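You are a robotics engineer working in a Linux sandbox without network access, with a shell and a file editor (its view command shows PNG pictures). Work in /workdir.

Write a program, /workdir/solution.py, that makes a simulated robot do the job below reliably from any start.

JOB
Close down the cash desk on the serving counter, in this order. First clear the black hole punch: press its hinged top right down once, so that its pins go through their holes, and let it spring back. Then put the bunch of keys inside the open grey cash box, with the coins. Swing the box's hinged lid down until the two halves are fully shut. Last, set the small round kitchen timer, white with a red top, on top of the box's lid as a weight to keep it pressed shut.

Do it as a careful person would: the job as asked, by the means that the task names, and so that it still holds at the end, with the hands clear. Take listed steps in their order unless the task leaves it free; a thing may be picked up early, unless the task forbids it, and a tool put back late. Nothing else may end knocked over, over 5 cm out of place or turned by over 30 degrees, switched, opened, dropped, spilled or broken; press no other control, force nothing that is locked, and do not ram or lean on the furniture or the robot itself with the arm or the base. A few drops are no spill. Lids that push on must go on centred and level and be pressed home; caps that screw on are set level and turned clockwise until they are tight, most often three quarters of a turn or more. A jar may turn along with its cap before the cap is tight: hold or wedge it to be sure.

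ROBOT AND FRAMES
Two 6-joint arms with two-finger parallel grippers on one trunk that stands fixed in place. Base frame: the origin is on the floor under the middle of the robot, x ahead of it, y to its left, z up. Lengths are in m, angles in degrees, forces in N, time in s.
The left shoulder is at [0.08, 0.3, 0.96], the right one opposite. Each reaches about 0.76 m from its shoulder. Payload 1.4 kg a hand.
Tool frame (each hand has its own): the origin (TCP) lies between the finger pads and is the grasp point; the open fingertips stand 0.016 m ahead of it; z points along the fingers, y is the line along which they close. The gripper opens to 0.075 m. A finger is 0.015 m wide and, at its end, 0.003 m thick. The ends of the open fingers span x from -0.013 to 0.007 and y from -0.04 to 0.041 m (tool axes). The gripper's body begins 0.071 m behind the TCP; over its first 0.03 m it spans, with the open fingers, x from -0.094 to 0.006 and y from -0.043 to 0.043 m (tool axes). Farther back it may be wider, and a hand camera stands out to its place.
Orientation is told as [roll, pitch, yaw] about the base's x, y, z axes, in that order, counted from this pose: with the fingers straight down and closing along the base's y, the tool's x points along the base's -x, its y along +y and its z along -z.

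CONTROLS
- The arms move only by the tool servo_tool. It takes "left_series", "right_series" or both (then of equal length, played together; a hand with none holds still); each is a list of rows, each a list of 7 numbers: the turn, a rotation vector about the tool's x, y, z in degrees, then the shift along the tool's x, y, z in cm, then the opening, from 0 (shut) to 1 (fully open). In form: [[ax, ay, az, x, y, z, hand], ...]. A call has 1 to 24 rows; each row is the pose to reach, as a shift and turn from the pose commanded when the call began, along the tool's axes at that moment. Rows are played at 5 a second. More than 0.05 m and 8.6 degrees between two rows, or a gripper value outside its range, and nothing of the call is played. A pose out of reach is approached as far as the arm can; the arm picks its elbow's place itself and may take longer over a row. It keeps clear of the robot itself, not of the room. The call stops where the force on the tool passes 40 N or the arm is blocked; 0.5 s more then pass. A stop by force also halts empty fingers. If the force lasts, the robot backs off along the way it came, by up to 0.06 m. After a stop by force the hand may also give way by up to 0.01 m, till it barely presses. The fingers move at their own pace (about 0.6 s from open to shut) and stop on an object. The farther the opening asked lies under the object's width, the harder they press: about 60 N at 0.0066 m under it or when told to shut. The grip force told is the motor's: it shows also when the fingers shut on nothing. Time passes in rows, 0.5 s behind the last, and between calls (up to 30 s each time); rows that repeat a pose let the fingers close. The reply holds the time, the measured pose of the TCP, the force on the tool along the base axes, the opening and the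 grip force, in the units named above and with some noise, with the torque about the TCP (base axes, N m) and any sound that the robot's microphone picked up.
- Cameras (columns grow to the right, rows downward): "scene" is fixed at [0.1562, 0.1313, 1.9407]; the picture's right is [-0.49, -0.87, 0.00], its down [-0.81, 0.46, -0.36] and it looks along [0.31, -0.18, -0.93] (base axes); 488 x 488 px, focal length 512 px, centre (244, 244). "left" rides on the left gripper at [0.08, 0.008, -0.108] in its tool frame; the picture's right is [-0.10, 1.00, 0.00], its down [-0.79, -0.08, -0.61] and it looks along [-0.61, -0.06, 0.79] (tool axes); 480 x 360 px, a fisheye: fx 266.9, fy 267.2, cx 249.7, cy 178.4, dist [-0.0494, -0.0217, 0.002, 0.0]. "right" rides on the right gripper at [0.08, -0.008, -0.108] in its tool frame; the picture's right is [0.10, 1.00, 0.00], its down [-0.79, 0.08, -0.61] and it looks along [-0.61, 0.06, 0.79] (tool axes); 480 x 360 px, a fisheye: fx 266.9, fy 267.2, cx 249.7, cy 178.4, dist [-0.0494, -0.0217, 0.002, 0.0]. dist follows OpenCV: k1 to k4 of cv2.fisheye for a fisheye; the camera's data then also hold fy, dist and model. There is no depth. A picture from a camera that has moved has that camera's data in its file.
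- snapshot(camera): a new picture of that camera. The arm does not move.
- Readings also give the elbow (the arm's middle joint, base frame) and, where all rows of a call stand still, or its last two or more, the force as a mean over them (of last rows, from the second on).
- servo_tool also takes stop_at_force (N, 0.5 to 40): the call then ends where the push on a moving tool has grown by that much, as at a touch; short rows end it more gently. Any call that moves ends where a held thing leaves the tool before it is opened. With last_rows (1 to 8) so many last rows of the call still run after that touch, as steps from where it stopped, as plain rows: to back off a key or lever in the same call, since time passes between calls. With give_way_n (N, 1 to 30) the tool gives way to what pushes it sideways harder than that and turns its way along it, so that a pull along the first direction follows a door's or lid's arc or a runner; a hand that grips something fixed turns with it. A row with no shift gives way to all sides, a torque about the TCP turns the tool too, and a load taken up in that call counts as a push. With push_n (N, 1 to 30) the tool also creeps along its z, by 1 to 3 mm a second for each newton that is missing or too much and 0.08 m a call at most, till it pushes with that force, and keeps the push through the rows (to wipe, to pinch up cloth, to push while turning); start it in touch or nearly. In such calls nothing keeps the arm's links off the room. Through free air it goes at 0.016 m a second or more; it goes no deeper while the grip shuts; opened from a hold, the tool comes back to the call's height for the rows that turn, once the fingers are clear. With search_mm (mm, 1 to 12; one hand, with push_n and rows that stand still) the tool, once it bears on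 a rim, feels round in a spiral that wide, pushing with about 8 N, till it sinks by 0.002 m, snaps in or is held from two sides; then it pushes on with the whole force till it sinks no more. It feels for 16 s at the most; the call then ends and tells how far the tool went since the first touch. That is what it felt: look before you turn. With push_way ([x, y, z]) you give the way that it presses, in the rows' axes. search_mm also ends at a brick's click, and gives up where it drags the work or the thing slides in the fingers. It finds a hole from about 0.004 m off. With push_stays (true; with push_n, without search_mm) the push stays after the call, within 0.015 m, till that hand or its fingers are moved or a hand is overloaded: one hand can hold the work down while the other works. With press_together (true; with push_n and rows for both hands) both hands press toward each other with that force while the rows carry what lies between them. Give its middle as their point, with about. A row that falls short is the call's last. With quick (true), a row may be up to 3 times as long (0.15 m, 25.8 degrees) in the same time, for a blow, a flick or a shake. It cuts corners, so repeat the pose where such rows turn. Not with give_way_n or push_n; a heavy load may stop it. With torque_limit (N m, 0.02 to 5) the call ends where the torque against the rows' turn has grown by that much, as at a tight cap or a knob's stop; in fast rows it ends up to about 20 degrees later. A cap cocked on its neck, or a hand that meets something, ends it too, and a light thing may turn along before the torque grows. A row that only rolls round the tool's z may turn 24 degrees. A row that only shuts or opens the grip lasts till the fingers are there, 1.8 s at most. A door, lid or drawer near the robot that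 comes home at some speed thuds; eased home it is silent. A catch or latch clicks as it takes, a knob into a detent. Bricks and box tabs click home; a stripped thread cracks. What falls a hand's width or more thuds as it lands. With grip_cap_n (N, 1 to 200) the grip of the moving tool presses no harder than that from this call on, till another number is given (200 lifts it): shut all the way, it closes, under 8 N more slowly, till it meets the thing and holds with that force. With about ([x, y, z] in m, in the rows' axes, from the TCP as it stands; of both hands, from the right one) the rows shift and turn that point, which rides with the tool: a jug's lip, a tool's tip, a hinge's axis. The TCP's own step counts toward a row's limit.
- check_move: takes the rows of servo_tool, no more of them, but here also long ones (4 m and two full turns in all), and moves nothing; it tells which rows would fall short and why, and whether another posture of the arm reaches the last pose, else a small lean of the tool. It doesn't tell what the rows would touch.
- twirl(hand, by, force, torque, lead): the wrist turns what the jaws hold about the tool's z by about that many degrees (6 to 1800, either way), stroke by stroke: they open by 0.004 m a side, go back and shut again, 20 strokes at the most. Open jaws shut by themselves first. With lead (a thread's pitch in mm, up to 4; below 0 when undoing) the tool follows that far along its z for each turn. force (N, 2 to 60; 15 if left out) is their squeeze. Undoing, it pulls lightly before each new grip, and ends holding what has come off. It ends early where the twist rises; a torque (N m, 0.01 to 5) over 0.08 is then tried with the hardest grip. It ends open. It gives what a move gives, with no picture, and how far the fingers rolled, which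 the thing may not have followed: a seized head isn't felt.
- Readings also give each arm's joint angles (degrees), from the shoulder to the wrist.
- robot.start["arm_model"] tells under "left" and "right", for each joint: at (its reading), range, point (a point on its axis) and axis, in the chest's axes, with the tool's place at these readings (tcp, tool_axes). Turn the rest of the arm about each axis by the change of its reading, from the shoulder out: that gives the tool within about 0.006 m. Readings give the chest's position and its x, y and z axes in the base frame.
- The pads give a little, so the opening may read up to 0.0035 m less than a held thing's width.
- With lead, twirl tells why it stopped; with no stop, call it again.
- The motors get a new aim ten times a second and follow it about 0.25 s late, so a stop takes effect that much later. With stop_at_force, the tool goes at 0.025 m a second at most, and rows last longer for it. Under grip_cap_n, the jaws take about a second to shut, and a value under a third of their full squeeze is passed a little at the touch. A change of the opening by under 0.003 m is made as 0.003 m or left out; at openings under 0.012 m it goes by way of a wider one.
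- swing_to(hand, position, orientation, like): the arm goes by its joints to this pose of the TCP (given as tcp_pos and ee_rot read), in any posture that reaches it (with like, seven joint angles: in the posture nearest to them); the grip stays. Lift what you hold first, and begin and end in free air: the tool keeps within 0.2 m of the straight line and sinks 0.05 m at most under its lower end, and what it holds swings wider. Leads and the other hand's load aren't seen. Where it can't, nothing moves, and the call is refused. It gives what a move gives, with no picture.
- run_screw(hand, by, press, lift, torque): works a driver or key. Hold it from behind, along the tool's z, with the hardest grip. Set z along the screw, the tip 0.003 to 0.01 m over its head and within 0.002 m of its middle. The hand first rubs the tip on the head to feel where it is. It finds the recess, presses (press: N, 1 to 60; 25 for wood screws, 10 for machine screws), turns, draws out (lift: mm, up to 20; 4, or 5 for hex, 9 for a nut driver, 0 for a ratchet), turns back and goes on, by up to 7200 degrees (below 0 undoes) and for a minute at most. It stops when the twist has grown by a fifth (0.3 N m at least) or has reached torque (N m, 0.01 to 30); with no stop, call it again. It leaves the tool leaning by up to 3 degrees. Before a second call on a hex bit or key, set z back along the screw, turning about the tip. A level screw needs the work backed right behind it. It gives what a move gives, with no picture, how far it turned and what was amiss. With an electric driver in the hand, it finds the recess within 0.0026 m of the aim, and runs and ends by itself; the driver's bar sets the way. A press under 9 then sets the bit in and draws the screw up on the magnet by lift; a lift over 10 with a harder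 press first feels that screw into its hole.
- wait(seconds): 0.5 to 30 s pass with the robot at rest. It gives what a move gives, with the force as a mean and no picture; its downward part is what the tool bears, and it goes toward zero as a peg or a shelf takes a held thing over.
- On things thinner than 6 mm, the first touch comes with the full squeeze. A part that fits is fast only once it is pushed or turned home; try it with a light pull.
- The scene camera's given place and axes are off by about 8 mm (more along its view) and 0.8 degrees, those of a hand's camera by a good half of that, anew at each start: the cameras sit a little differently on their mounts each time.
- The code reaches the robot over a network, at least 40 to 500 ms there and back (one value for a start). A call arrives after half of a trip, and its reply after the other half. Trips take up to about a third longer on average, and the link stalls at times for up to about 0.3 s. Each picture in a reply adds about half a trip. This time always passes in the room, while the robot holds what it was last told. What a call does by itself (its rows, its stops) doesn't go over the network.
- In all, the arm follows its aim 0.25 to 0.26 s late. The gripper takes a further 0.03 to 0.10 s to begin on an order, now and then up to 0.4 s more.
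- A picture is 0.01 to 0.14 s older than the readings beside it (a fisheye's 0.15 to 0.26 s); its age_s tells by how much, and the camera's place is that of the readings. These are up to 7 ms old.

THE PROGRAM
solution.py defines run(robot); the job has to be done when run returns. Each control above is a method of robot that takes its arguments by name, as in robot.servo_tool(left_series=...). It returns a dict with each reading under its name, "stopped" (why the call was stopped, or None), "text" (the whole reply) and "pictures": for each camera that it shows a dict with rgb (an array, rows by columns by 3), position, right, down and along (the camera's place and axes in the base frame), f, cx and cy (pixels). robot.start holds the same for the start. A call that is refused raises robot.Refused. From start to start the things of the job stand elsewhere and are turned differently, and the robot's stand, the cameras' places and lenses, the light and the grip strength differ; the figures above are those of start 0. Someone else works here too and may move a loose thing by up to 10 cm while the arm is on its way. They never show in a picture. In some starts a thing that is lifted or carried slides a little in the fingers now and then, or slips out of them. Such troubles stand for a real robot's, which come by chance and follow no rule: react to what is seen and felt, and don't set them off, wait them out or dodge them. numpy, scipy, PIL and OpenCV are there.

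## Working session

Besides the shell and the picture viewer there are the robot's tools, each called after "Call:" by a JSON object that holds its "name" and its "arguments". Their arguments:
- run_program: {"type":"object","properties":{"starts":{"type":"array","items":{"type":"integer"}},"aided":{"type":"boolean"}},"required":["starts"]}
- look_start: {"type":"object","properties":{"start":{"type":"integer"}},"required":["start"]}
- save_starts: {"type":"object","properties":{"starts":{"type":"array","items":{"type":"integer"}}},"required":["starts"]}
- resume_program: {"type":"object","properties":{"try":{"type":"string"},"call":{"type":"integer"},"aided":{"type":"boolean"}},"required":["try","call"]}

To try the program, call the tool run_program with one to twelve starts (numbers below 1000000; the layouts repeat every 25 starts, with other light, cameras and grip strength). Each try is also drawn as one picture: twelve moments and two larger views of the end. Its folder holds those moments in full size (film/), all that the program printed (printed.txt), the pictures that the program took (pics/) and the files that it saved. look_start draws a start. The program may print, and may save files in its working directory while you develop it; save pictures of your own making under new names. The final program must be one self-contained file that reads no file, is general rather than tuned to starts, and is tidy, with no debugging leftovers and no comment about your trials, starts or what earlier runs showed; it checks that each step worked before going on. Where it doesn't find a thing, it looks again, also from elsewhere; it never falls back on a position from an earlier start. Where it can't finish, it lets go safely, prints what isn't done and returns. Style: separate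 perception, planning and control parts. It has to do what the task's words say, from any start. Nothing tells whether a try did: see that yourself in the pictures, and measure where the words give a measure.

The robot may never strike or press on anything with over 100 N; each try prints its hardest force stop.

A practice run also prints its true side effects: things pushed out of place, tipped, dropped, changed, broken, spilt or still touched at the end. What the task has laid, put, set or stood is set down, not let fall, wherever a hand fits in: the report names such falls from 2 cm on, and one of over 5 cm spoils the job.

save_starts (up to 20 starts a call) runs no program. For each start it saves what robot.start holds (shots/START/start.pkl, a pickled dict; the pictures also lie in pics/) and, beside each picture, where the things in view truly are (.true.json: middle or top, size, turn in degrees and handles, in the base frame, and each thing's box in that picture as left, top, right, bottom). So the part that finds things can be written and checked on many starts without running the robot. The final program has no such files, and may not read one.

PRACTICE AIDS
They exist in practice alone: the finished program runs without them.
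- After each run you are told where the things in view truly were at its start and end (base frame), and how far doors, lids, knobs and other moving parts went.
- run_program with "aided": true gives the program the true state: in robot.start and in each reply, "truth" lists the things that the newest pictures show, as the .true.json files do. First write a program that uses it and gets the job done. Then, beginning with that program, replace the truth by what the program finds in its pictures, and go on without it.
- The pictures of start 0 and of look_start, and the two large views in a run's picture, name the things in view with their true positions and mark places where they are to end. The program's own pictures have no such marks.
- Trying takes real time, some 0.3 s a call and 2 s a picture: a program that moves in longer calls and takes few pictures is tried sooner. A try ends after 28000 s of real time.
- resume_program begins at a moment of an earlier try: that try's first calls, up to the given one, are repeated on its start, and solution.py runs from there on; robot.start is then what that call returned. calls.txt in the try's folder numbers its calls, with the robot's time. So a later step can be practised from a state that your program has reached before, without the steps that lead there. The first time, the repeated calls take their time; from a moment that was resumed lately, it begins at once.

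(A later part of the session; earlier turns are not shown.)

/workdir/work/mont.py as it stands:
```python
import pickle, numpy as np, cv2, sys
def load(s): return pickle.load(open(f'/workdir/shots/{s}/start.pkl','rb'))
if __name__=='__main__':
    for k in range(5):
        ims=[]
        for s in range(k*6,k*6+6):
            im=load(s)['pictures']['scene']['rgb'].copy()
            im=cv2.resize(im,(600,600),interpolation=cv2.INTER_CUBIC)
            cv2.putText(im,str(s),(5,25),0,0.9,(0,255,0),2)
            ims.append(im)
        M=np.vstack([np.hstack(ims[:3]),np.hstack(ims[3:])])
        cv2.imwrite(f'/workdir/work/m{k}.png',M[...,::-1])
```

View /workdir/work/m0.png

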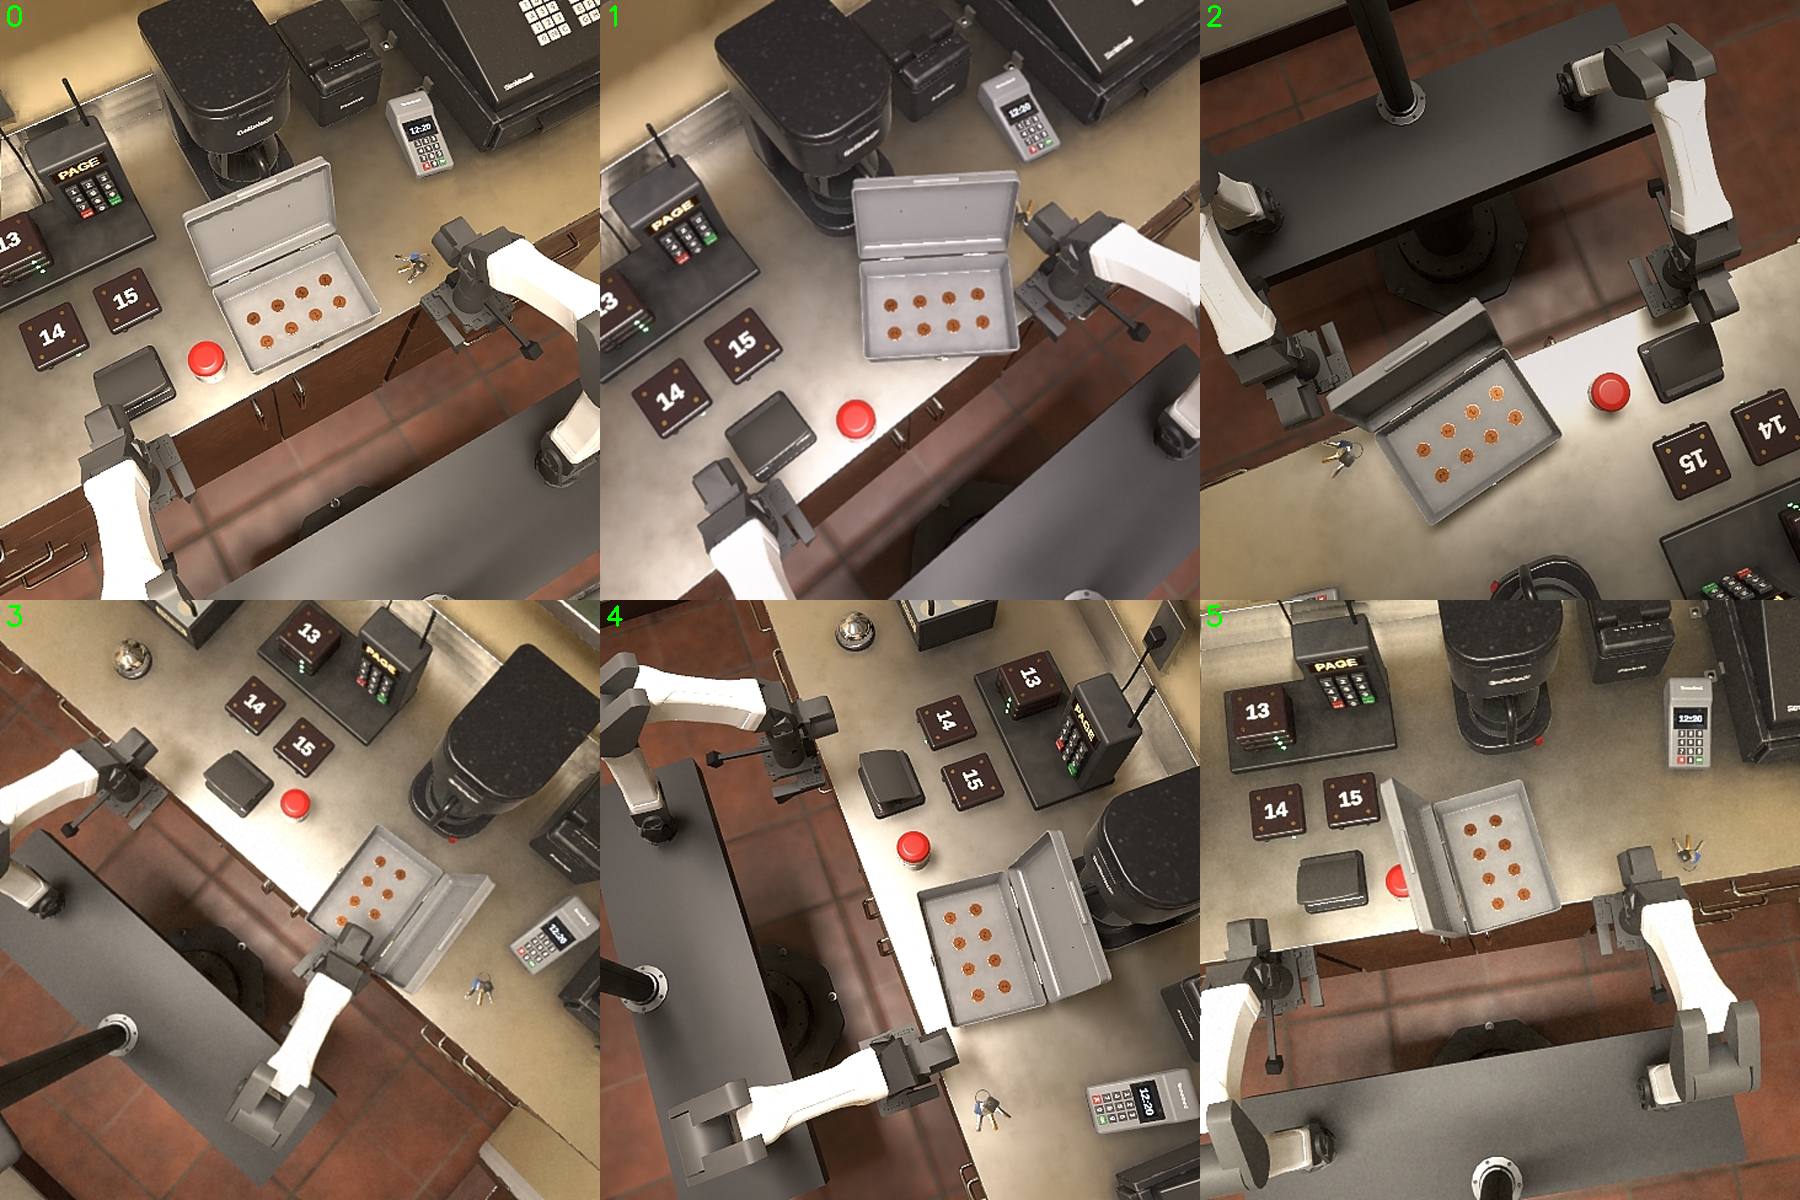

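View /workdir/work/m1.png

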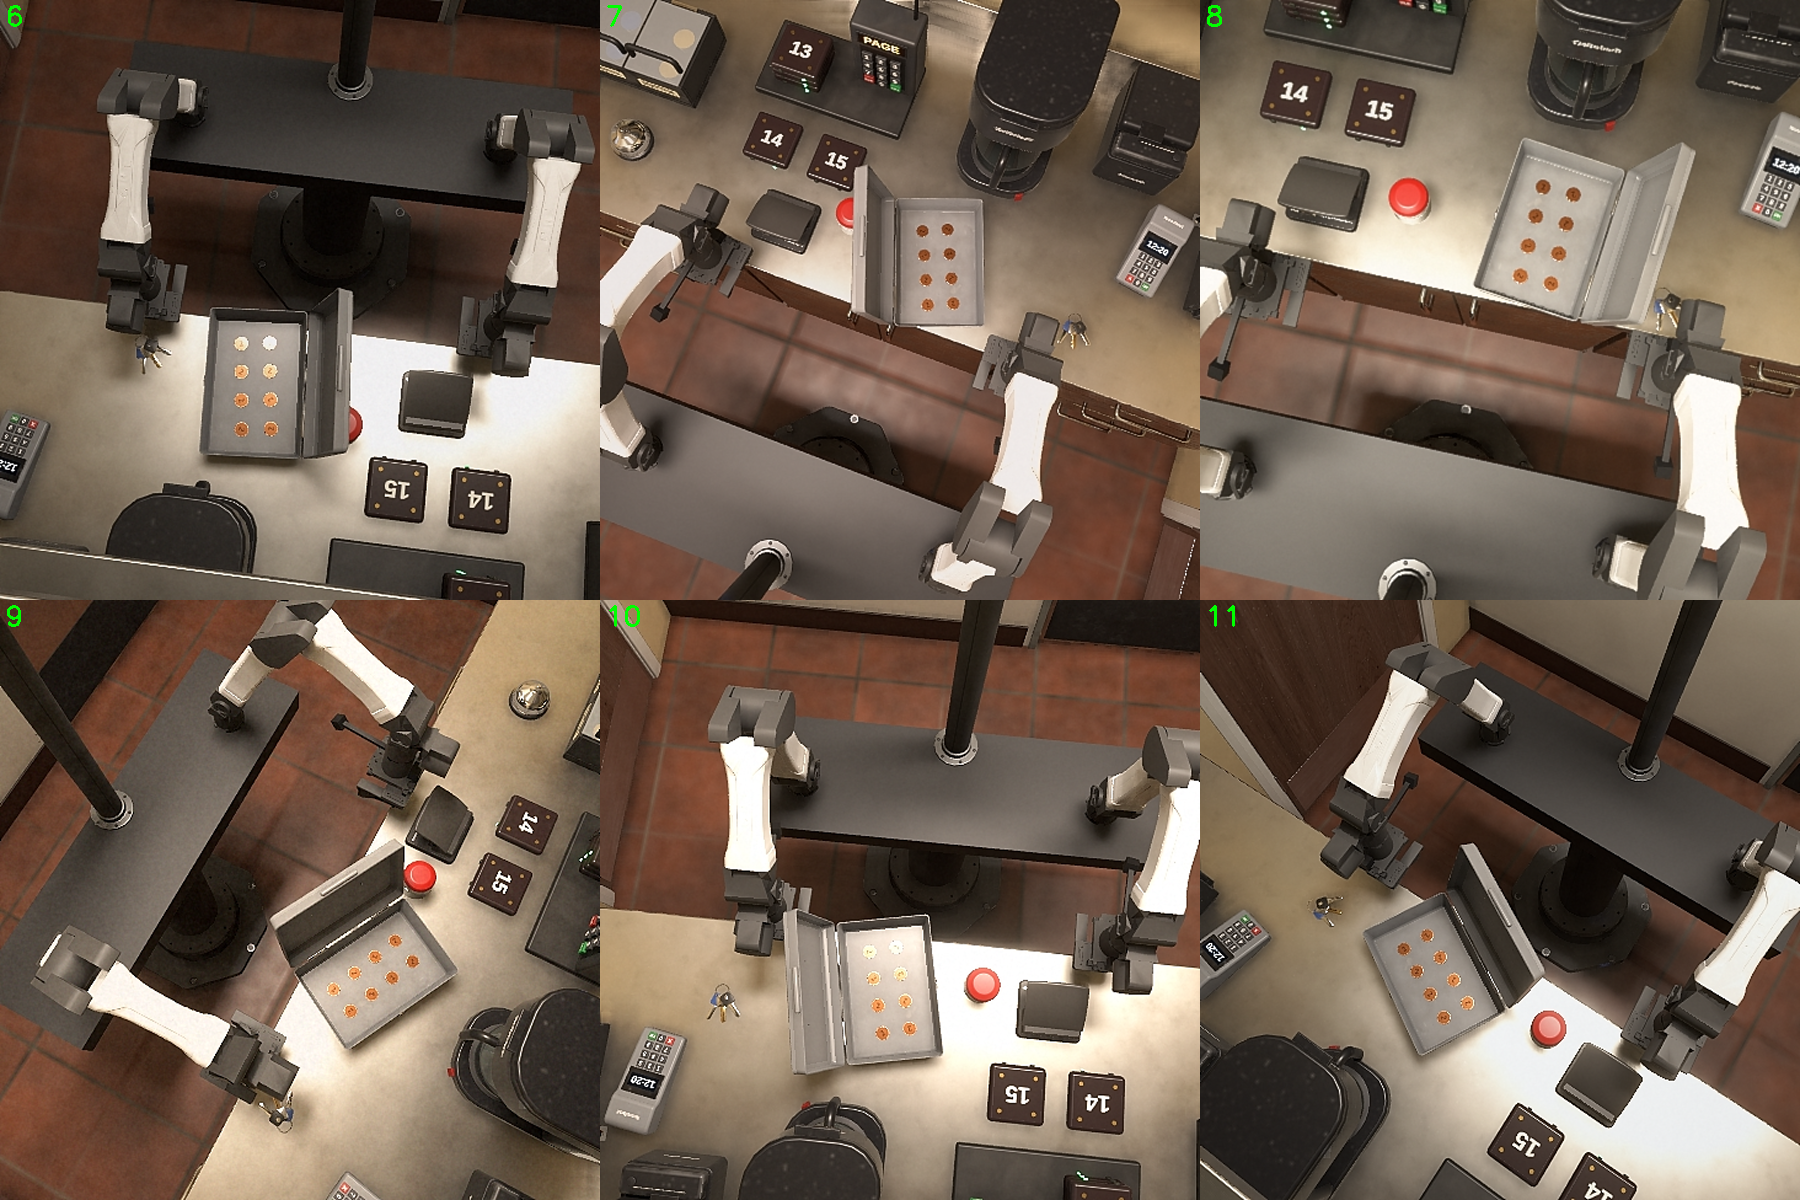

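View /workdir/work/m2.png

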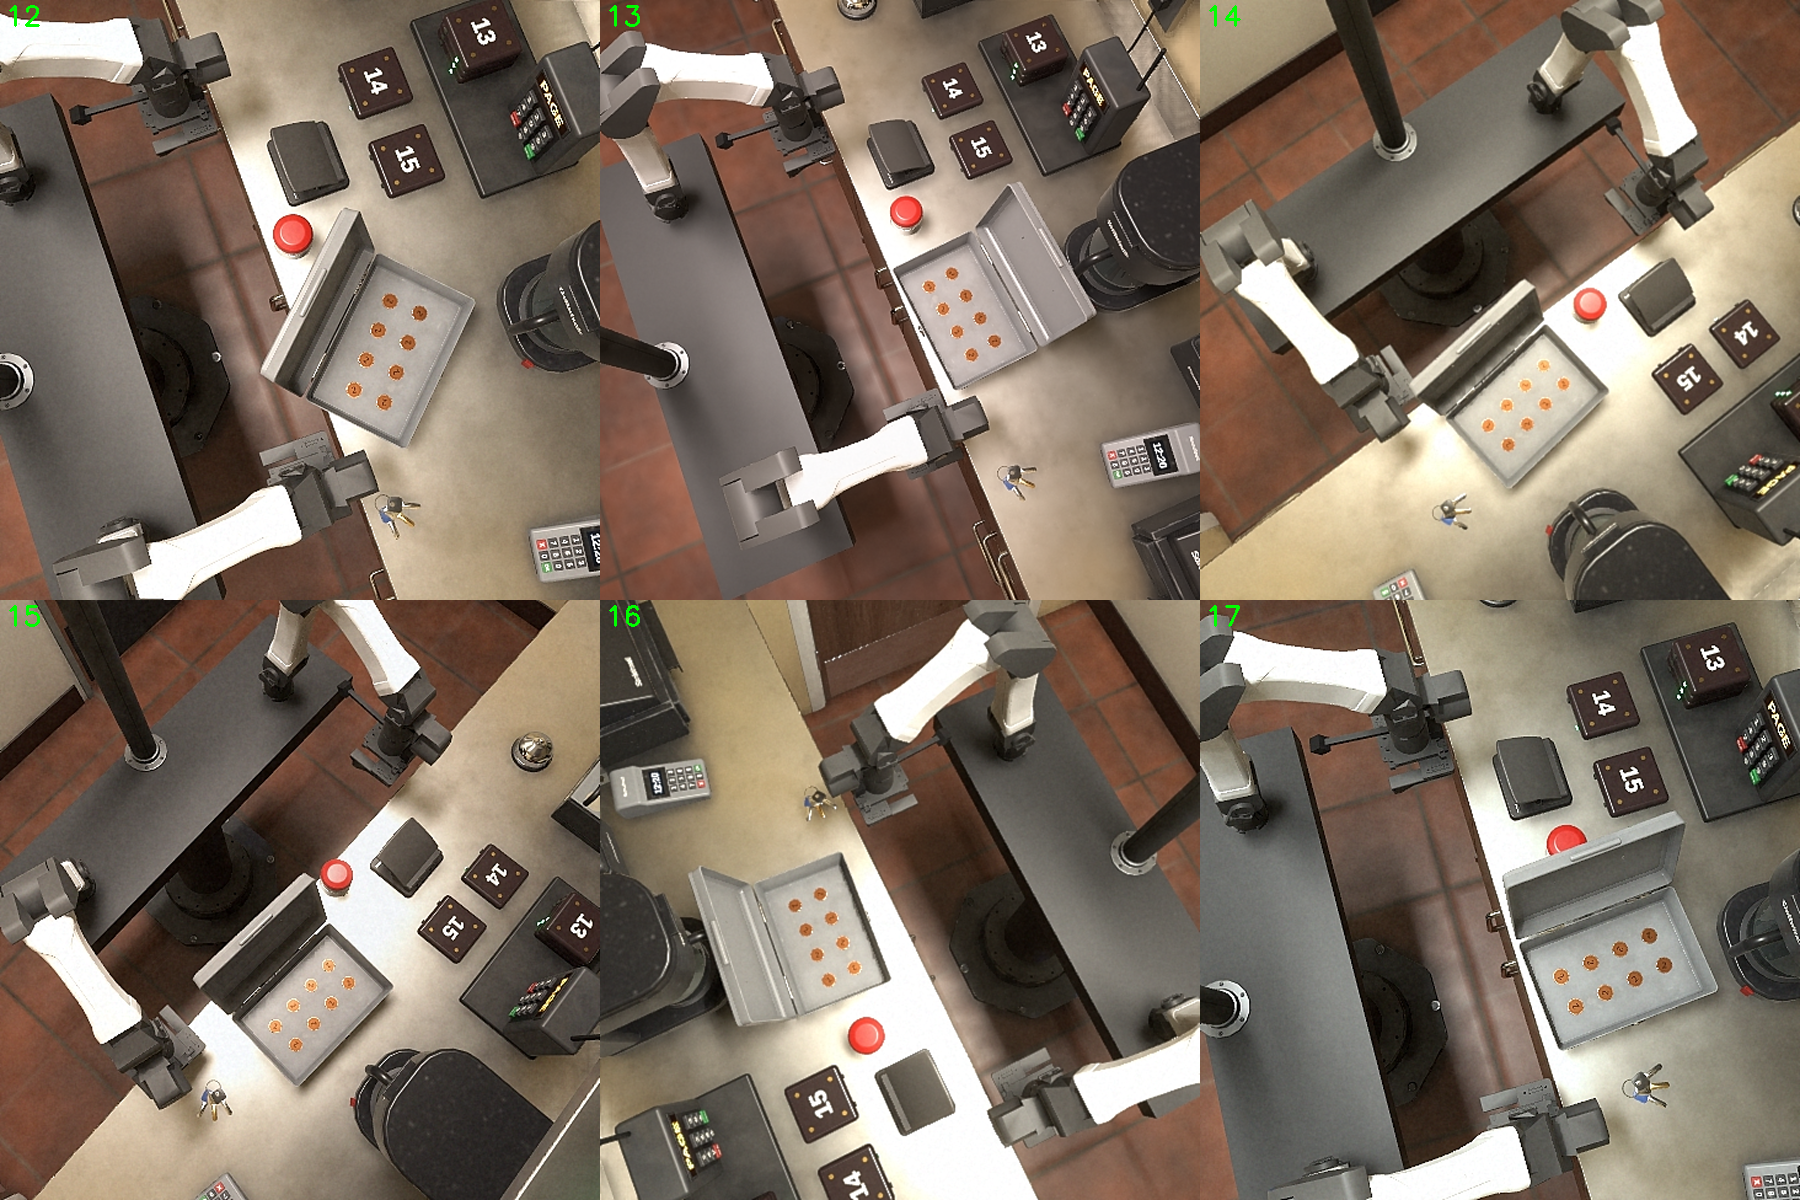

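View /workdir/work/m3.png

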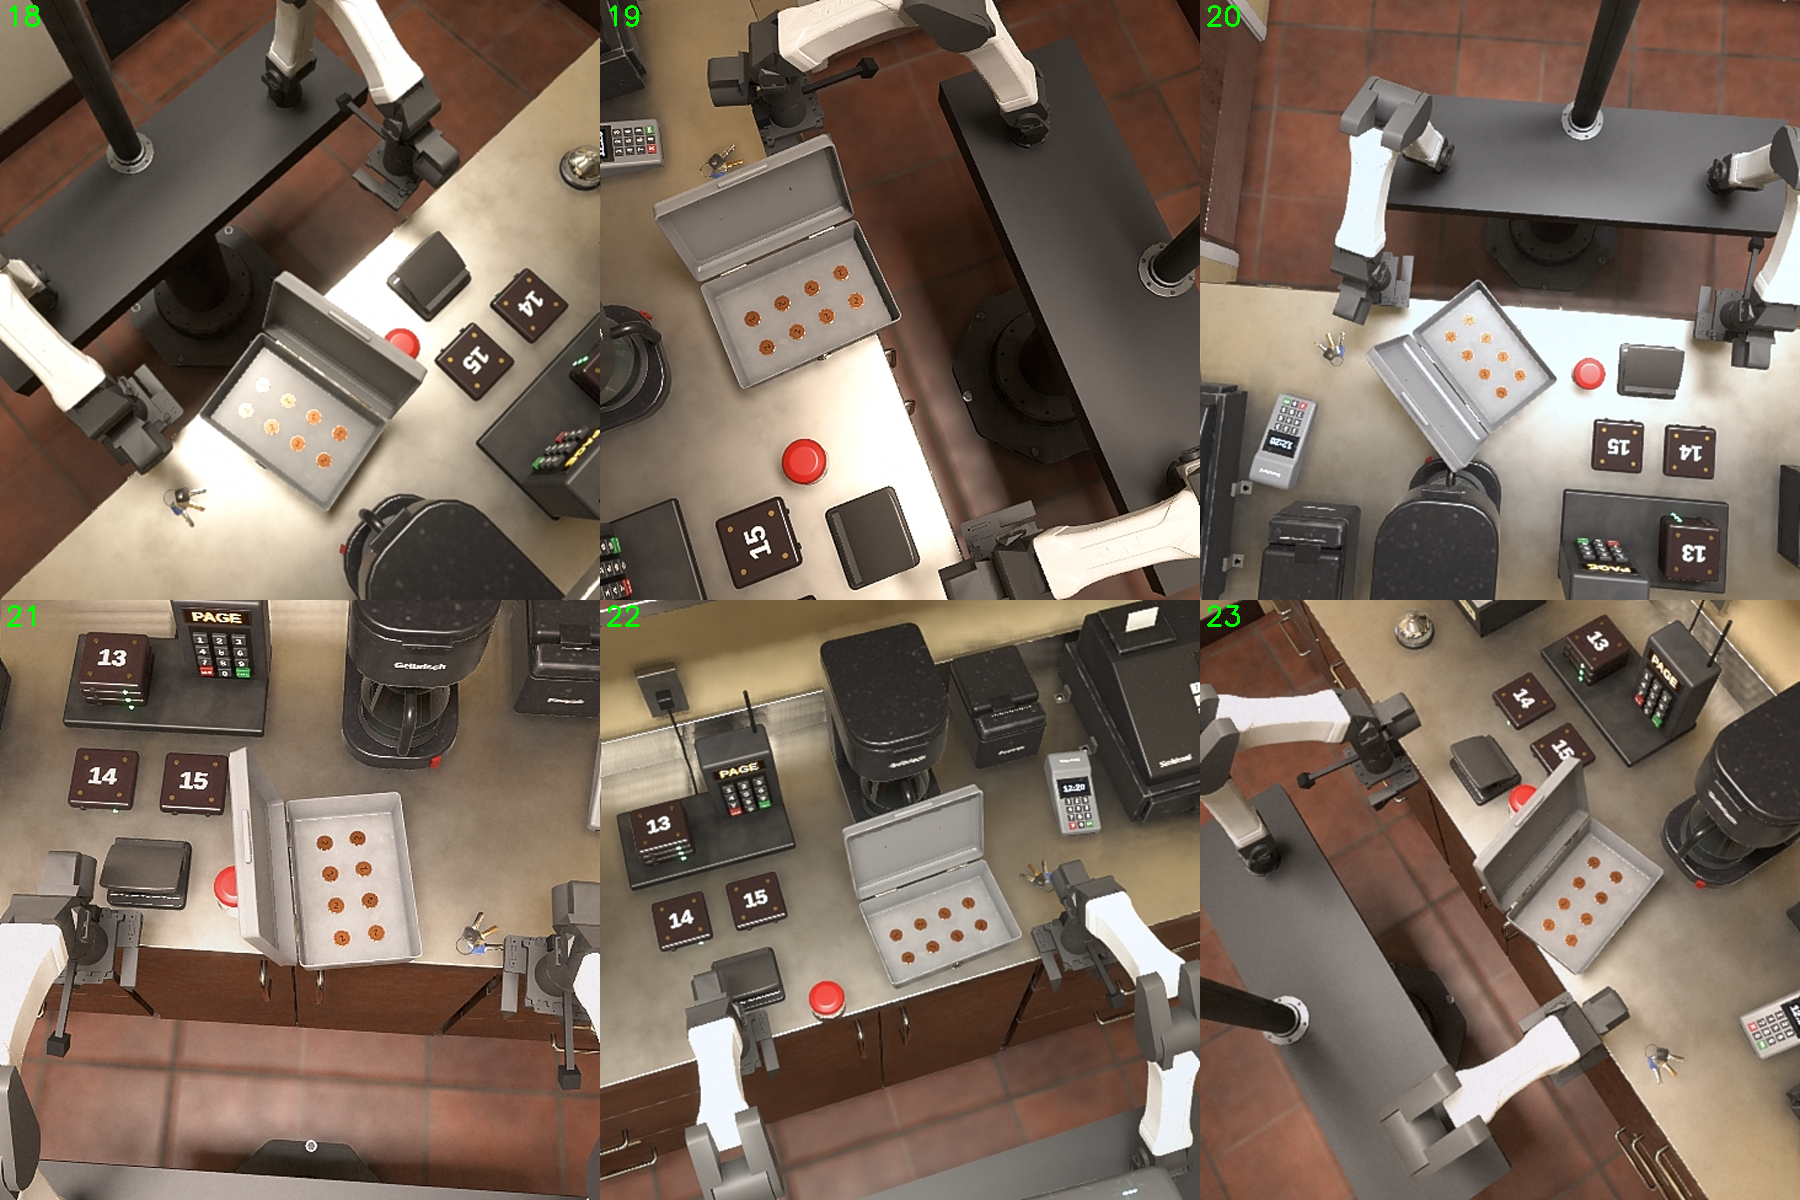

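```bash
cd /workdir; python3 - <<'E'
import sys; sys.path.insert(0,'work')
from mont import load
import cv2,numpy as np
a=[]
for s in (0,3):
    p=load(s)['pictures']
    a.append(np.hstack([cv2.resize(p[c]['rgb'],None,fx=1.6,fy=1.6,interpolation=cv2.INTER_CUBIC) for c in ('left','right')]))
cv2.imwrite('work/a.png',np.vstack(a)[...,::-1])
def crop(s,x0,y0,w,k):
    return cv2.resize(load(s)['pictures']['scene']['rgb'][y0:y0+w,x0:x0+w],(k,k),interpolation=cv2.INTER_CUBIC)
cv2.imwrite('work/b.png',np.hstack([crop(19,60,0,190,600),crop(12,40,10,170,600),crop(21,0,180,200,600)])[...,::-1])
E
```

```text
(no output)
```

View /workdir/work/a.png

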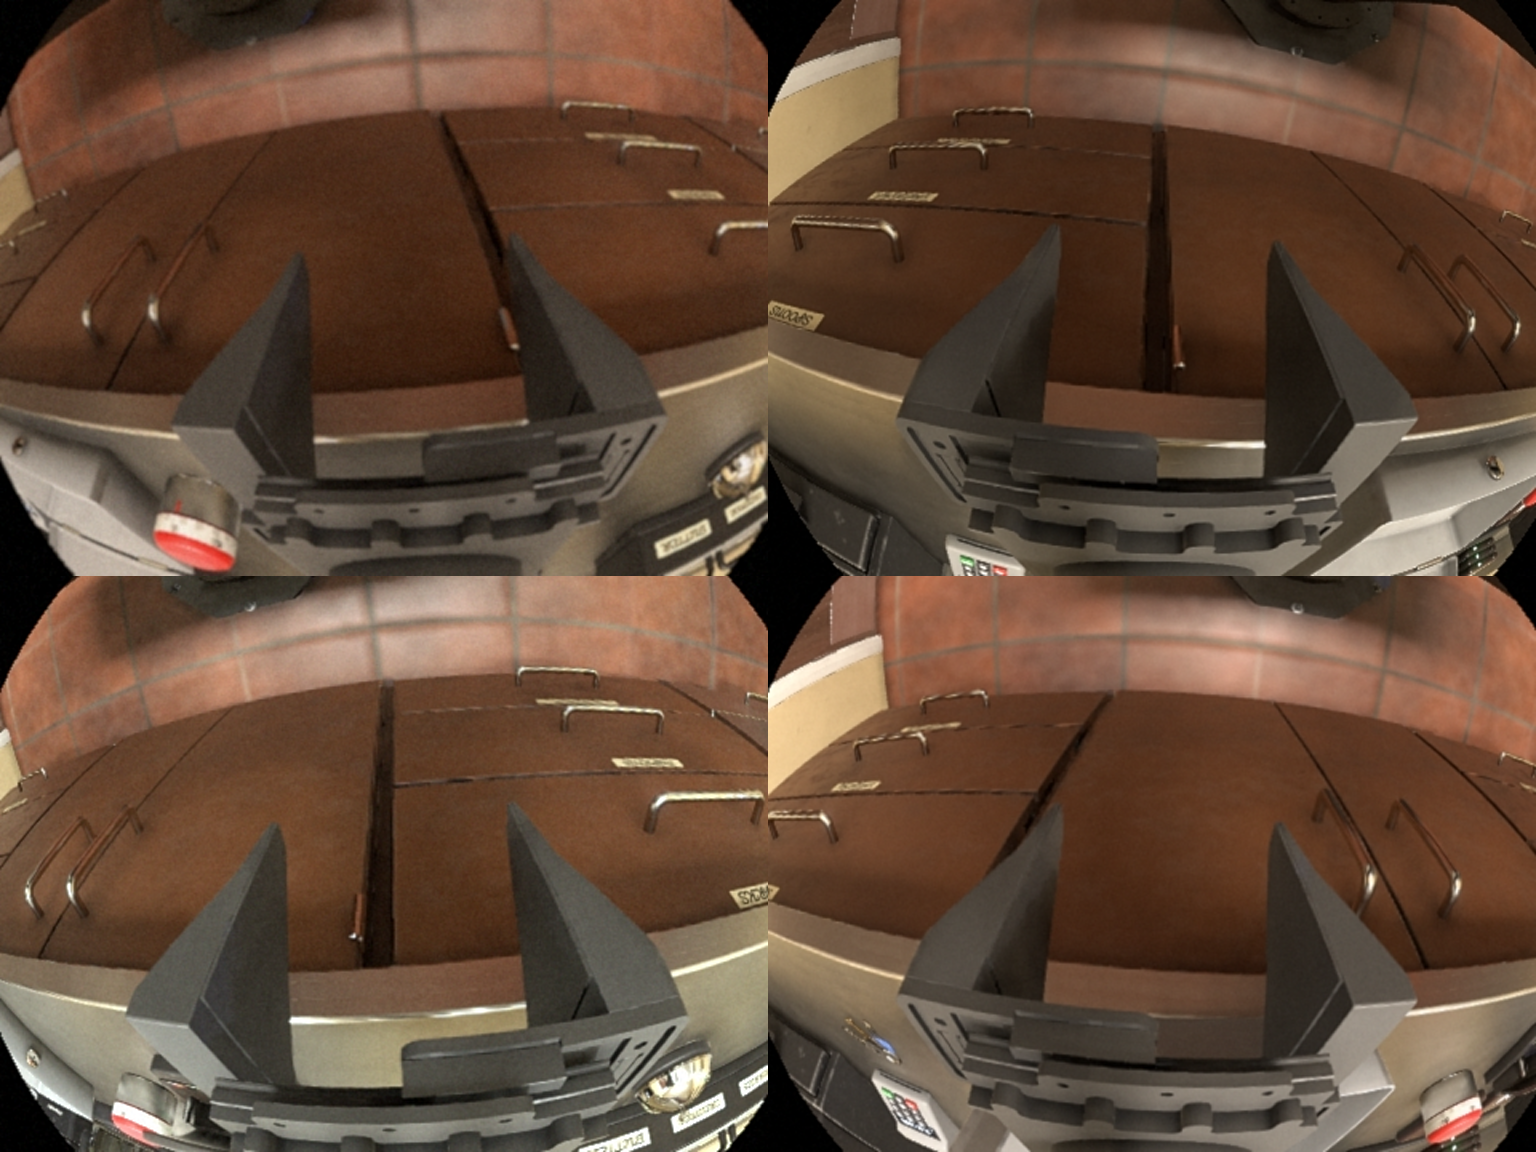

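View /workdir/work/b.png

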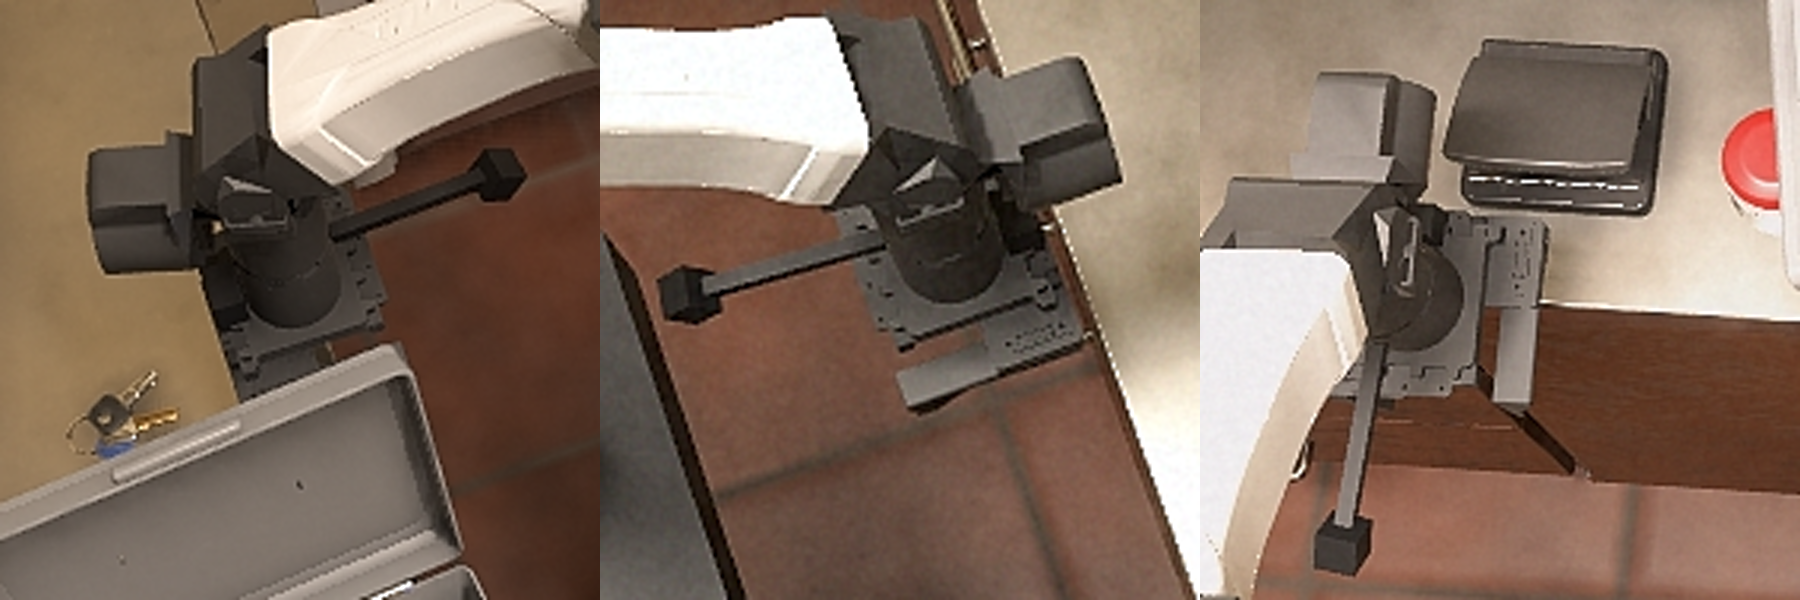

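```bash
cd /workdir; cat > work/base.py <<'E'
import numpy as np, cv2, pickle, json
from scipy.spatial.transform import Rotation as Rot

DOWN = np.diag([-1.0, 1.0, -1.0])
SIDE = {"left": 1.0, "right": -1.0}
UPPER, FORE, FORE_BEND, WRIST = 0.26395, 0.25224, np.radians(13.76), 0.074
WRIST_IN_TOOL = np.array([-0.0425, 0.0, -0.1667])
LIM = np.radians([[-148, 173], [-88, 118], [2, 175], [-88, 88], [-88, 88], [-118, 118]])

def rx(a):
    a=np.asarray(a,float); c,s=np.cos(a),np.sin(a); o=np.ones_like(a); z=0*o
    return np.stack([np.stack([o,z,z],-1),np.stack([z,c,-s],-1),np.stack([z,s,c],-1)],-2)
def ry(a):
    a=np.asarray(a,float); c,s=np.cos(a),np.sin(a); o=np.ones_like(a); z=0*o
    return np.stack([np.stack([c,z,s],-1),np.stack([z,o,z],-1),np.stack([-s,z,c],-1)],-2)
def rz(a):
    a=np.asarray(a,float); c,s=np.cos(a),np.sin(a); o=np.ones_like(a); z=0*o
    return np.stack([np.stack([c,-s,z],-1),np.stack([s,c,z],-1),np.stack([z,z,o],-1)],-2)
def from_rpy(rpy): return Rot.from_euler("xyz", rpy, degrees=True).as_matrix() @ DOWN
def to_rpy(R): return Rot.from_matrix(R @ DOWN).as_euler("xyz", degrees=True)
def orient(az, tilt, roll=0, lean=0):
    return rz(np.radians(az)) @ ry(-np.radians(tilt)) @ rx(np.radians(lean)) @ rz(np.radians(roll)) @ DOWN

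def fk(hand, q):
    q=np.asarray(q,float)
    base=np.array([0.06,0.3*SIDE[hand],0.96])
    A=rz(q[...,0])
    def along(a): return (A@np.stack([np.sin(a),0*a,np.cos(a)],-1)[...,None])[...,0]
    sh=base+0.02*A[...,:,0]
    el=sh+UPPER*along(q[...,1])
    j5=el+FORE*along(q[...,1]+q[...,2]-FORE_BEND)
    phi=q[...,1]+q[...,2]+q[...,3]
    w=j5+WRIST*along(phi)
    R=A@ry(phi-np.pi)@rx(q[...,4])@rz(q[...,5])@DOWN
    return w-R@WRIST_IN_TOOL,R

def ik(hand,p,R):
    base=np.array([0.06,0.3*SIDE[hand],0.96])
    w=p+R@WRIST_IN_TOOL-base
    q0=np.arctan2(w[...,1],w[...,0])
    M=rz(-q0)@R@DOWN
    q4=np.arcsin(np.clip(-M[...,1,2],-1,1))
    q5=np.arctan2(M[...,1,0],M[...,1,1])
    phi=np.arctan2(M[...,0,2],M[...,2,2])+np.pi
    r=np.hypot(w[...,0],w[...,1])-0.02-WRIST*np.sin(phi); h=w[...,2]-WRIST*np.cos(phi)
    d=np.hypot(r,h)
    bend=np.arccos(np.clip((d*d-UPPER**2-FORE**2)/(2*UPPER*FORE),-1,1))
    q1=np.arctan2(r,h)-np.arctan2(FORE*np.sin(bend),UPPER+FORE*np.cos(bend))
    q2=bend+FORE_BEND
    q=np.stack([q0,q1,q2,phi-q1-q2,q4,q5],-1)
    m=np.minimum(q-LIM[:,0],LIM[:,1]-q).min(-1)
    return q,np.degrees(np.minimum(m,bend-np.radians(15)))

class Rig:
    def __init__(s,robot):
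        s.robot=robot; s.last=robot.start; s.log=[]; s.open={'left':1.0,'right':1.0}; s.n=0
    def pose(s,h): return np.array(s.last[h+'_tcp_pos']),from_rpy(s.last[h+'_ee_rot'])
    def note(s,r,tag,h=None):
        s.last=r; s.n+=1
        s.log.append((tag,r))
        hs=[h] if h else []
        print(s.n,tag,'t',r['clock'],'stop',r['stopped'],list(r['pictures']),*[(r[k+'_tcp_pos'],r[k+'_ee_rot'],'F',r[k+'_contact_force'],r[k+'_width'],r[k+'_grip_force']) for k in hs])
        extra=[l for l in r['text'].split('\n') if not l.startswith(('left_','right_','clock','chest'))]
        if extra: print('   ',extra)
        return r
    def follow(s,h,poses,opening=None,tag='move',**kw):
        if opening is not None: s.open[h]=opening
        p0,R0=s.pose(h)
        for i in range(0,len(poses),24):
            rows=[[*np.degrees(Rot.from_matrix(R0.T@R).as_rotvec()),*(100*R0.T@(p-p0)),s.open[h]] for p,R in poses[i:i+24]]
            r=s.note(s.robot.servo_tool(**{h+'_series':[[float(v) for v in x] for x in rows]},**kw),tag,h)
            if r['stopped']: return r
            p0,R0=poses[i:i+24][-1]
        return r
    def line(s,h,p,R=None,step=0.02,turn=6,hold=0,**kw):
        p0,R0=s.pose(h); p=np.array(p,float)
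        if R is None: R=R0
        rv=Rot.from_matrix(R0.T@R).as_rotvec()
        n=int(max(1,np.ceil(np.linalg.norm(p-p0)/step),np.ceil(np.degrees(np.linalg.norm(rv))/turn)))
        poses=[(p0+(p-p0)*t,R0@Rot.from_rotvec(rv*t).as_matrix()) for t in np.arange(1,n+1)/n]
        m=min(ik(h,*x)[1] for x in poses)
        if m<0: print('   ik margin',m)
        return s.follow(h,poses+poses[-1:]*hold,**kw)
    def snap(s,c): return s.note(s.robot.snapshot(camera=c),'snap '+c)
    def save(s): pickle.dump(s.log,open('log.pkl','wb'))
E
python3 - <<'E'
import sys; sys.path.insert(0,'/workdir/work')
from base import *
from mont import load
for s in (0,2):
  d=load(s)
  for h in SIDE:
    p=np.array(d[h+'_tcp_pos']);R=from_rpy(d[h+'_ee_rot'])
    q,m=ik(h,p,R); print(np.degrees(q).round(1),m,d[h+'_joint angles'],fk(h,q)[0]-p, np.abs(fk(h,q)[1]-R).max())
# reach table
for z in (0.90,0.95,1.0,1.05,1.1,1.15,1.2):
    out=[]
    for r in np.arange(0.3,0.76,0.04):
        ok=[t for t in range(-10,100,2) if ik('left',np.array([0.06+r,0.3,z]),orient(0,t))[1]>3]
        out.append(f'{r:.2f}:{ok[0]}..{ok[-1]}' if ok else f'{r:.2f}:-')
    print(z,' '.join(out))
E
```

```text
[ -0.3   7.5 118.4  53.8   0.3  -0.3] 34.20361359290358 [0.3, 7.8, 0.0, 118.2, 53.7, 90.3, -0.3] [5.55111512e-17 5.55111512e-17 0.00000000e+00] 2.220446049250313e-16
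[  0.2   7.6 118.4  53.4  -0.3   0.3] 34.61264538609586 [0.2, 7.9, 0.0, 118.2, 53.3, 90.3, -0.3] [-5.55111512e-17  0.00000000e+00 -1.11022302e-16] 2.220446049250313e-16
[-0.  26.2 93.5 60.  -0.4 -0.3] 27.96851506805009 [0.0, 26.5, 0.0, 93.0, 60.2, 89.6, -0.3] [0. 0. 0.] 2.220446049250313e-16
[  0.3   7.6 118.6  53.7   0.3   0.3] 34.31461600202857 [0.3, 7.9, 0.0, 118.3, 53.6, 89.7, -0.3] [-5.55111512e-17  0.00000000e+00  0.00000000e+00] 2.1510571102112408e-16
0.9 0.30:-10..68 0.34:-10..78 0.38:-10..82 0.42:-4..84 0.46:2..88 0.50:12..90 0.54:22..94 0.58:30..98 0.62:38..98 0.66:48..98 0.70:58..98 0.74:72..98
0.95 0.30:-10..76 0.34:-8..84 0.38:-2..90 0.42:2..92 0.46:8..94 0.50:18..96 0.54:26..98 0.58:34..98 0.62:44..98 0.66:52..98 0.70:62..98 0.74:74..98
1.0 0.30:-2..88 0.34:2..94 0.38:6..98 0.42:10..98 0.46:16..98 0.50:24..98 0.54:32..98 0.58:40..98 0.62:48..98 0.66:56..98 0.70:66..98 0.74:80..98
1.05 0.30:10..98 0.34:12..98 0.38:14..98 0.42:18..98 0.46:24..98 0.50:30..98 0.54:38..98 0.58:46..98 0.62:54..98 0.66:62..98 0.70:72..98 0.74:86..98
1.1 0.30:20..98 0.34:22..98 0.38:24..98 0.42:26..98 0.46:32..98 0.50:40..98 0.54:46..98 0.58:54..98 0.62:60..98 0.66:70..98 0.70:78..98 0.74:92..98
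1.15 0.30:30..98 0.34:32..98 0.38:32..98 0.42:36..98 0.46:42..98 0.50:48..98 0.54:54..98 0.58:60..98 0.62:68..98 0.66:76..98 0.70:86..98 0.74:-
1.2 0.30:40..98 0.34:40..98 0.38:42..98 0.42:46..98 0.46:52..98 0.50:58..98 0.54:62..98 0.58:70..98 0.62:76..98 0.66:84..98 0.70:96..98 0.74:-
```

```bash
cd /workdir; cat > work/e1.py <<'E'
def truth(r):
    o={}
    for t in r['truth'] if isinstance(r['truth'],list) else r['truth']['things']:
        if 'centre' in t: o[t['name']]=t
    return o
def run(robot):
    g=Rig(robot)
    print(type(robot.start['truth']), str(robot.start['truth'])[:300])
    T=truth(robot.start)
    for h in SIDE:
        p,R=g.pose(h)
        g.line(h,p+[-0.02,0,0.12],orient(0,15))
    g.snap('scene')
    pu=np.array(T['hole punch']['centre']); ke=np.array(T['bunch of keys']['centre']); ti=np.array(T['kitchen timer']['centre'])
    # punch views
    for d,t in (((-0.06,0,0.15),25),((-0.06,0,0.09),20),((-0.10,0,0.05),20)):
        g.line('left',pu+d,orient(0,t)); g.snap('left')
    g.line('left',pu+(-0.06,0.05,0.10),orient(0,20))
    g.line('left',pu+(-0.02,0.11,0.06),orient(0,20,-70)); g.snap('left')
    g.line('left',pu+(-0.06,0.05,0.12),orient(0,20))
    for d,t in (((-0.04,0,0.12),20),((-0.05,0,0.06),25)):
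        g.line('left',ti+d,orient(-20,t)); g.snap('left')
    g.line('left',ti+(-0.1,0,0.13),orient(-40,40)); g.snap('left')
    for d,t in (((-0.0,0,0.15),20),((0,0,0.08),10),((0,0,0.04),5)):
        g.line('right',ke+d,orient(0,t)); g.snap('right')
    g.line('right',ke+(0,0,0.16),orient(0,25))
    g.line('right',(0.55,-0.3,1.05),orient(20,45,60)); g.snap('right')
    g.line('right',(0.62,-0.27,1.05),orient(10,55,80)); g.snap('right')
    g.line('right',(0.45,-0.3,1.1),orient(20,45,0))
    # hands look at each other
    g.line('left',(0.36,0.14,1.12),orient(-60,60,0))
    g.line('right',(0.42,-0.06,1.13),orient(35,70,0)); g.snap('left'); g.snap('right'); g.snap('scene')
    g.line('right',(0.42,-0.06,1.13),orient(35,70,90)); g.snap('left'); g.snap('scene')
    g.line('right',(0.42,-0.06,1.13),orient(35,70,90),opening=0,hold=4); g.snap('left'); g.snap('right'); g.snap('scene')
    g.save()
E
cat work/base.py work/e1.py > solution.py
```

```text
(no output)
```

Call:
{"name": "run_program", "arguments": {"starts": [0], "aided": true}}

```text
start 0: the program crashed; ended at 4 s after 3 calls; force stops 0; side effects: none; picture: runs/003_start0/film.png
truly, at the start (base frame, m): hole punch lever middle [0.51, 0.26, 0.938], turned to -0.0 degrees (shut 0.0, open 16.0); bunch of keys middle [0.481, -0.286, 0.883], turned 82.0 degrees; cash box top [0.507, -0.05, 0.884], turned -93.0 degrees; cash box lid middle [0.637, -0.056, 1.014], turned to 105.0 degrees (shut 0.0, open 105.0); kitchen timer middle [0.489, 0.132, 0.897], turned -92.0 degrees; hole punch middle [0.52, 0.26, 0.899], turned -90.0 degrees; coin middle [0.484, -0.126, 0.885], turned -109.0 degrees; dial middle [0.489, 0.132, 0.928], turned to 0.0 degrees (shut 0.0, open 355.0); coin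 middle [0.483, -0.076, 0.885], turned -69.0 degrees; coin middle [0.534, -0.124, 0.885], turned 91.0 degrees; coin middle [0.533, -0.074, 0.885], turned 131.0 degrees; cash box middle [0.507, -0.05, 0.906], turned -93.0 degrees; coin middle [0.481, -0.026, 0.885], turned -29.0 degrees; coin middle [0.48, 0.024, 0.885], turned 11.0 degrees; card reader cancel key middle [0.64, -0.411, 0.905], slid to -0.0 (shut 0.0, open 0.002); coin middle [0.53, 0.026, 0.885], turned -149.0 degrees
truly, at the end (base frame, m): hole punch lever middle [0.51, 0.26, 0.938], turned to -0.0 degrees (shut 0.0, open 16.0); bunch of keys middle [0.481, -0.286, 0.883], turned 82.0 degrees; cash box top [0.507, -0.05, 0.884], turned -93.0 degrees; cash box lid middle [0.637, -0.056, 1.014], turned to 105.0 degrees (shut 0.0, open 105.0); kitchen timer middle [0.489, 0.132, 0.897], turned -92.0 degrees; hole punch middle [0.52, 0.26, 0.899], turned -90.0 degrees; dial middle [0.489, 0.132, 0.928], turned to 0.0 degrees (shut 0.0, open 355.0); coin middle [0.484, -0.126, 0.885], turned -109.0 degrees; coin middle [0.483, -0.076, 0.885], turned -69.0 degrees; coin middle [0.534, -0.124, 0.885], turned 91.0 degrees; cash box middle [0.507, -0.05, 0.906], turned -93.0 degrees; coin middle [0.533, -0.074, 0.885], turned 131.0 degrees; coin middle [0.481, -0.026, 0.885], turned -29.0 degrees; coin middle [0.48, 0.024, 0.885], turned 11.0 degrees; card reader cancel key middle [0.64, -0.411, 0.905], slid to -0.0 (shut 0.0, open 0.002); coin middle [0.53, 0.026, 0.885], turned -149.0 degrees
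truly, parts that move: hole punch lever turns from 0 (shut) to 16 (open) degrees: -0 at the start, -0 to -0 on the way, -0 at the end; cash box lid turns from 0 (shut) to 105 (open) degrees: 105 at the start, 105 to 105 on the way, 105 at the end; dial turns from 0 (shut) to 355 (open) degrees: 0 at the start, 0 to 0 on the way, 0 at the end; card reader cancel key slides from 0 (shut) to 2 (open) mm: -0 at the start, -0 to -0 on the way, -0 at the end; card reader enter key slides from 0 (shut) to 2 (open) mm: -0 at the start, -0 to -0 on the way, -0 at the end
<class 'list'> [{'name': 'hole punch lever', 'centre': [0.51, 0.26, 0.938], 'handles': [[0.483, 0.26, 0.952]], 'moves': 'turns', 'axis': [0.0, -1.0, 0.0], 'pivot': [0.549, 0.26, 0.914], 'now': -0.0, 'shut_open': [0.0, 16.0]}, {'name': 'bunch of keys', 'centre': [0.481, -0.286, 0.883], 'size': [0.07, 0.064, 0.007],
1 move t 2.0 stop None [] ([0.288, 0.3004, 1.0001], [0.3, -14.4, -0.1], 'F', [-0.8, -0.7, -3.0], 0.075, 0.1)
    ["left joints allow a turn about the tool's z of: [120.0, -130.0]"]
2 move t 4.0 stop None [] ([0.2874, -0.3018, 1.0019], [-0.1, -14.3, 0.0], 'F', [0.5, 0.7, -1.7], 0.075, 0.0)
    ["right joints allow a turn about the tool's z of: [130.0, -120.0]"]
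Traceback (most recent call last):
  File "solution.py", line 98, in run
    g.snap('scene')
    ~~~~~~^^^^^^^^^
  File "solution.py", line 84, in snap
    def snap(s,c): return s.note(s.robot.snapshot(camera=c),'snap '+c)
                          ~~~~~~^^^^^^^^^^^^^^^^^^^^^^^^^^^^^^^^^^^^^^
  File "solution.py", line 62, in note
    print(s.n,tag,'t',r['clock'],'stop',r['stopped'],list(r['pictures']),*[(r[k+'_tcp_pos'],r[k+'_ee_rot'],'F',r[k+'_contact_force'],r[k+'_width'],r[k+'_grip_force']) for k in hs])
                      ~^^^^^^^^^
KeyError: 'clock'
```

```bash
cd /workdir; python3 - <<'E'
s=open('work/base.py').read()
s=s.replace("""    def snap(s,c): return s.note(s.robot.snapshot(camera=c),'snap '+c)""","""    def snap(s,c):
        r=s.robot.snapshot(camera=c); s.n+=1; print(s.n,'snap',c); s.log.append(('snap '+c,{**s.last,**r})); return r['pictures'][c]""")
s=s.replace("""('left_','right_','clock','chest')""","""('left','right','clock','chest')""")
open('work/base.py','w').write(s)
E
sed -i "/print(type(robot.start/d" work/e1.py; cat work/base.py work/e1.py > solution.py
```

```text
(no output)
```

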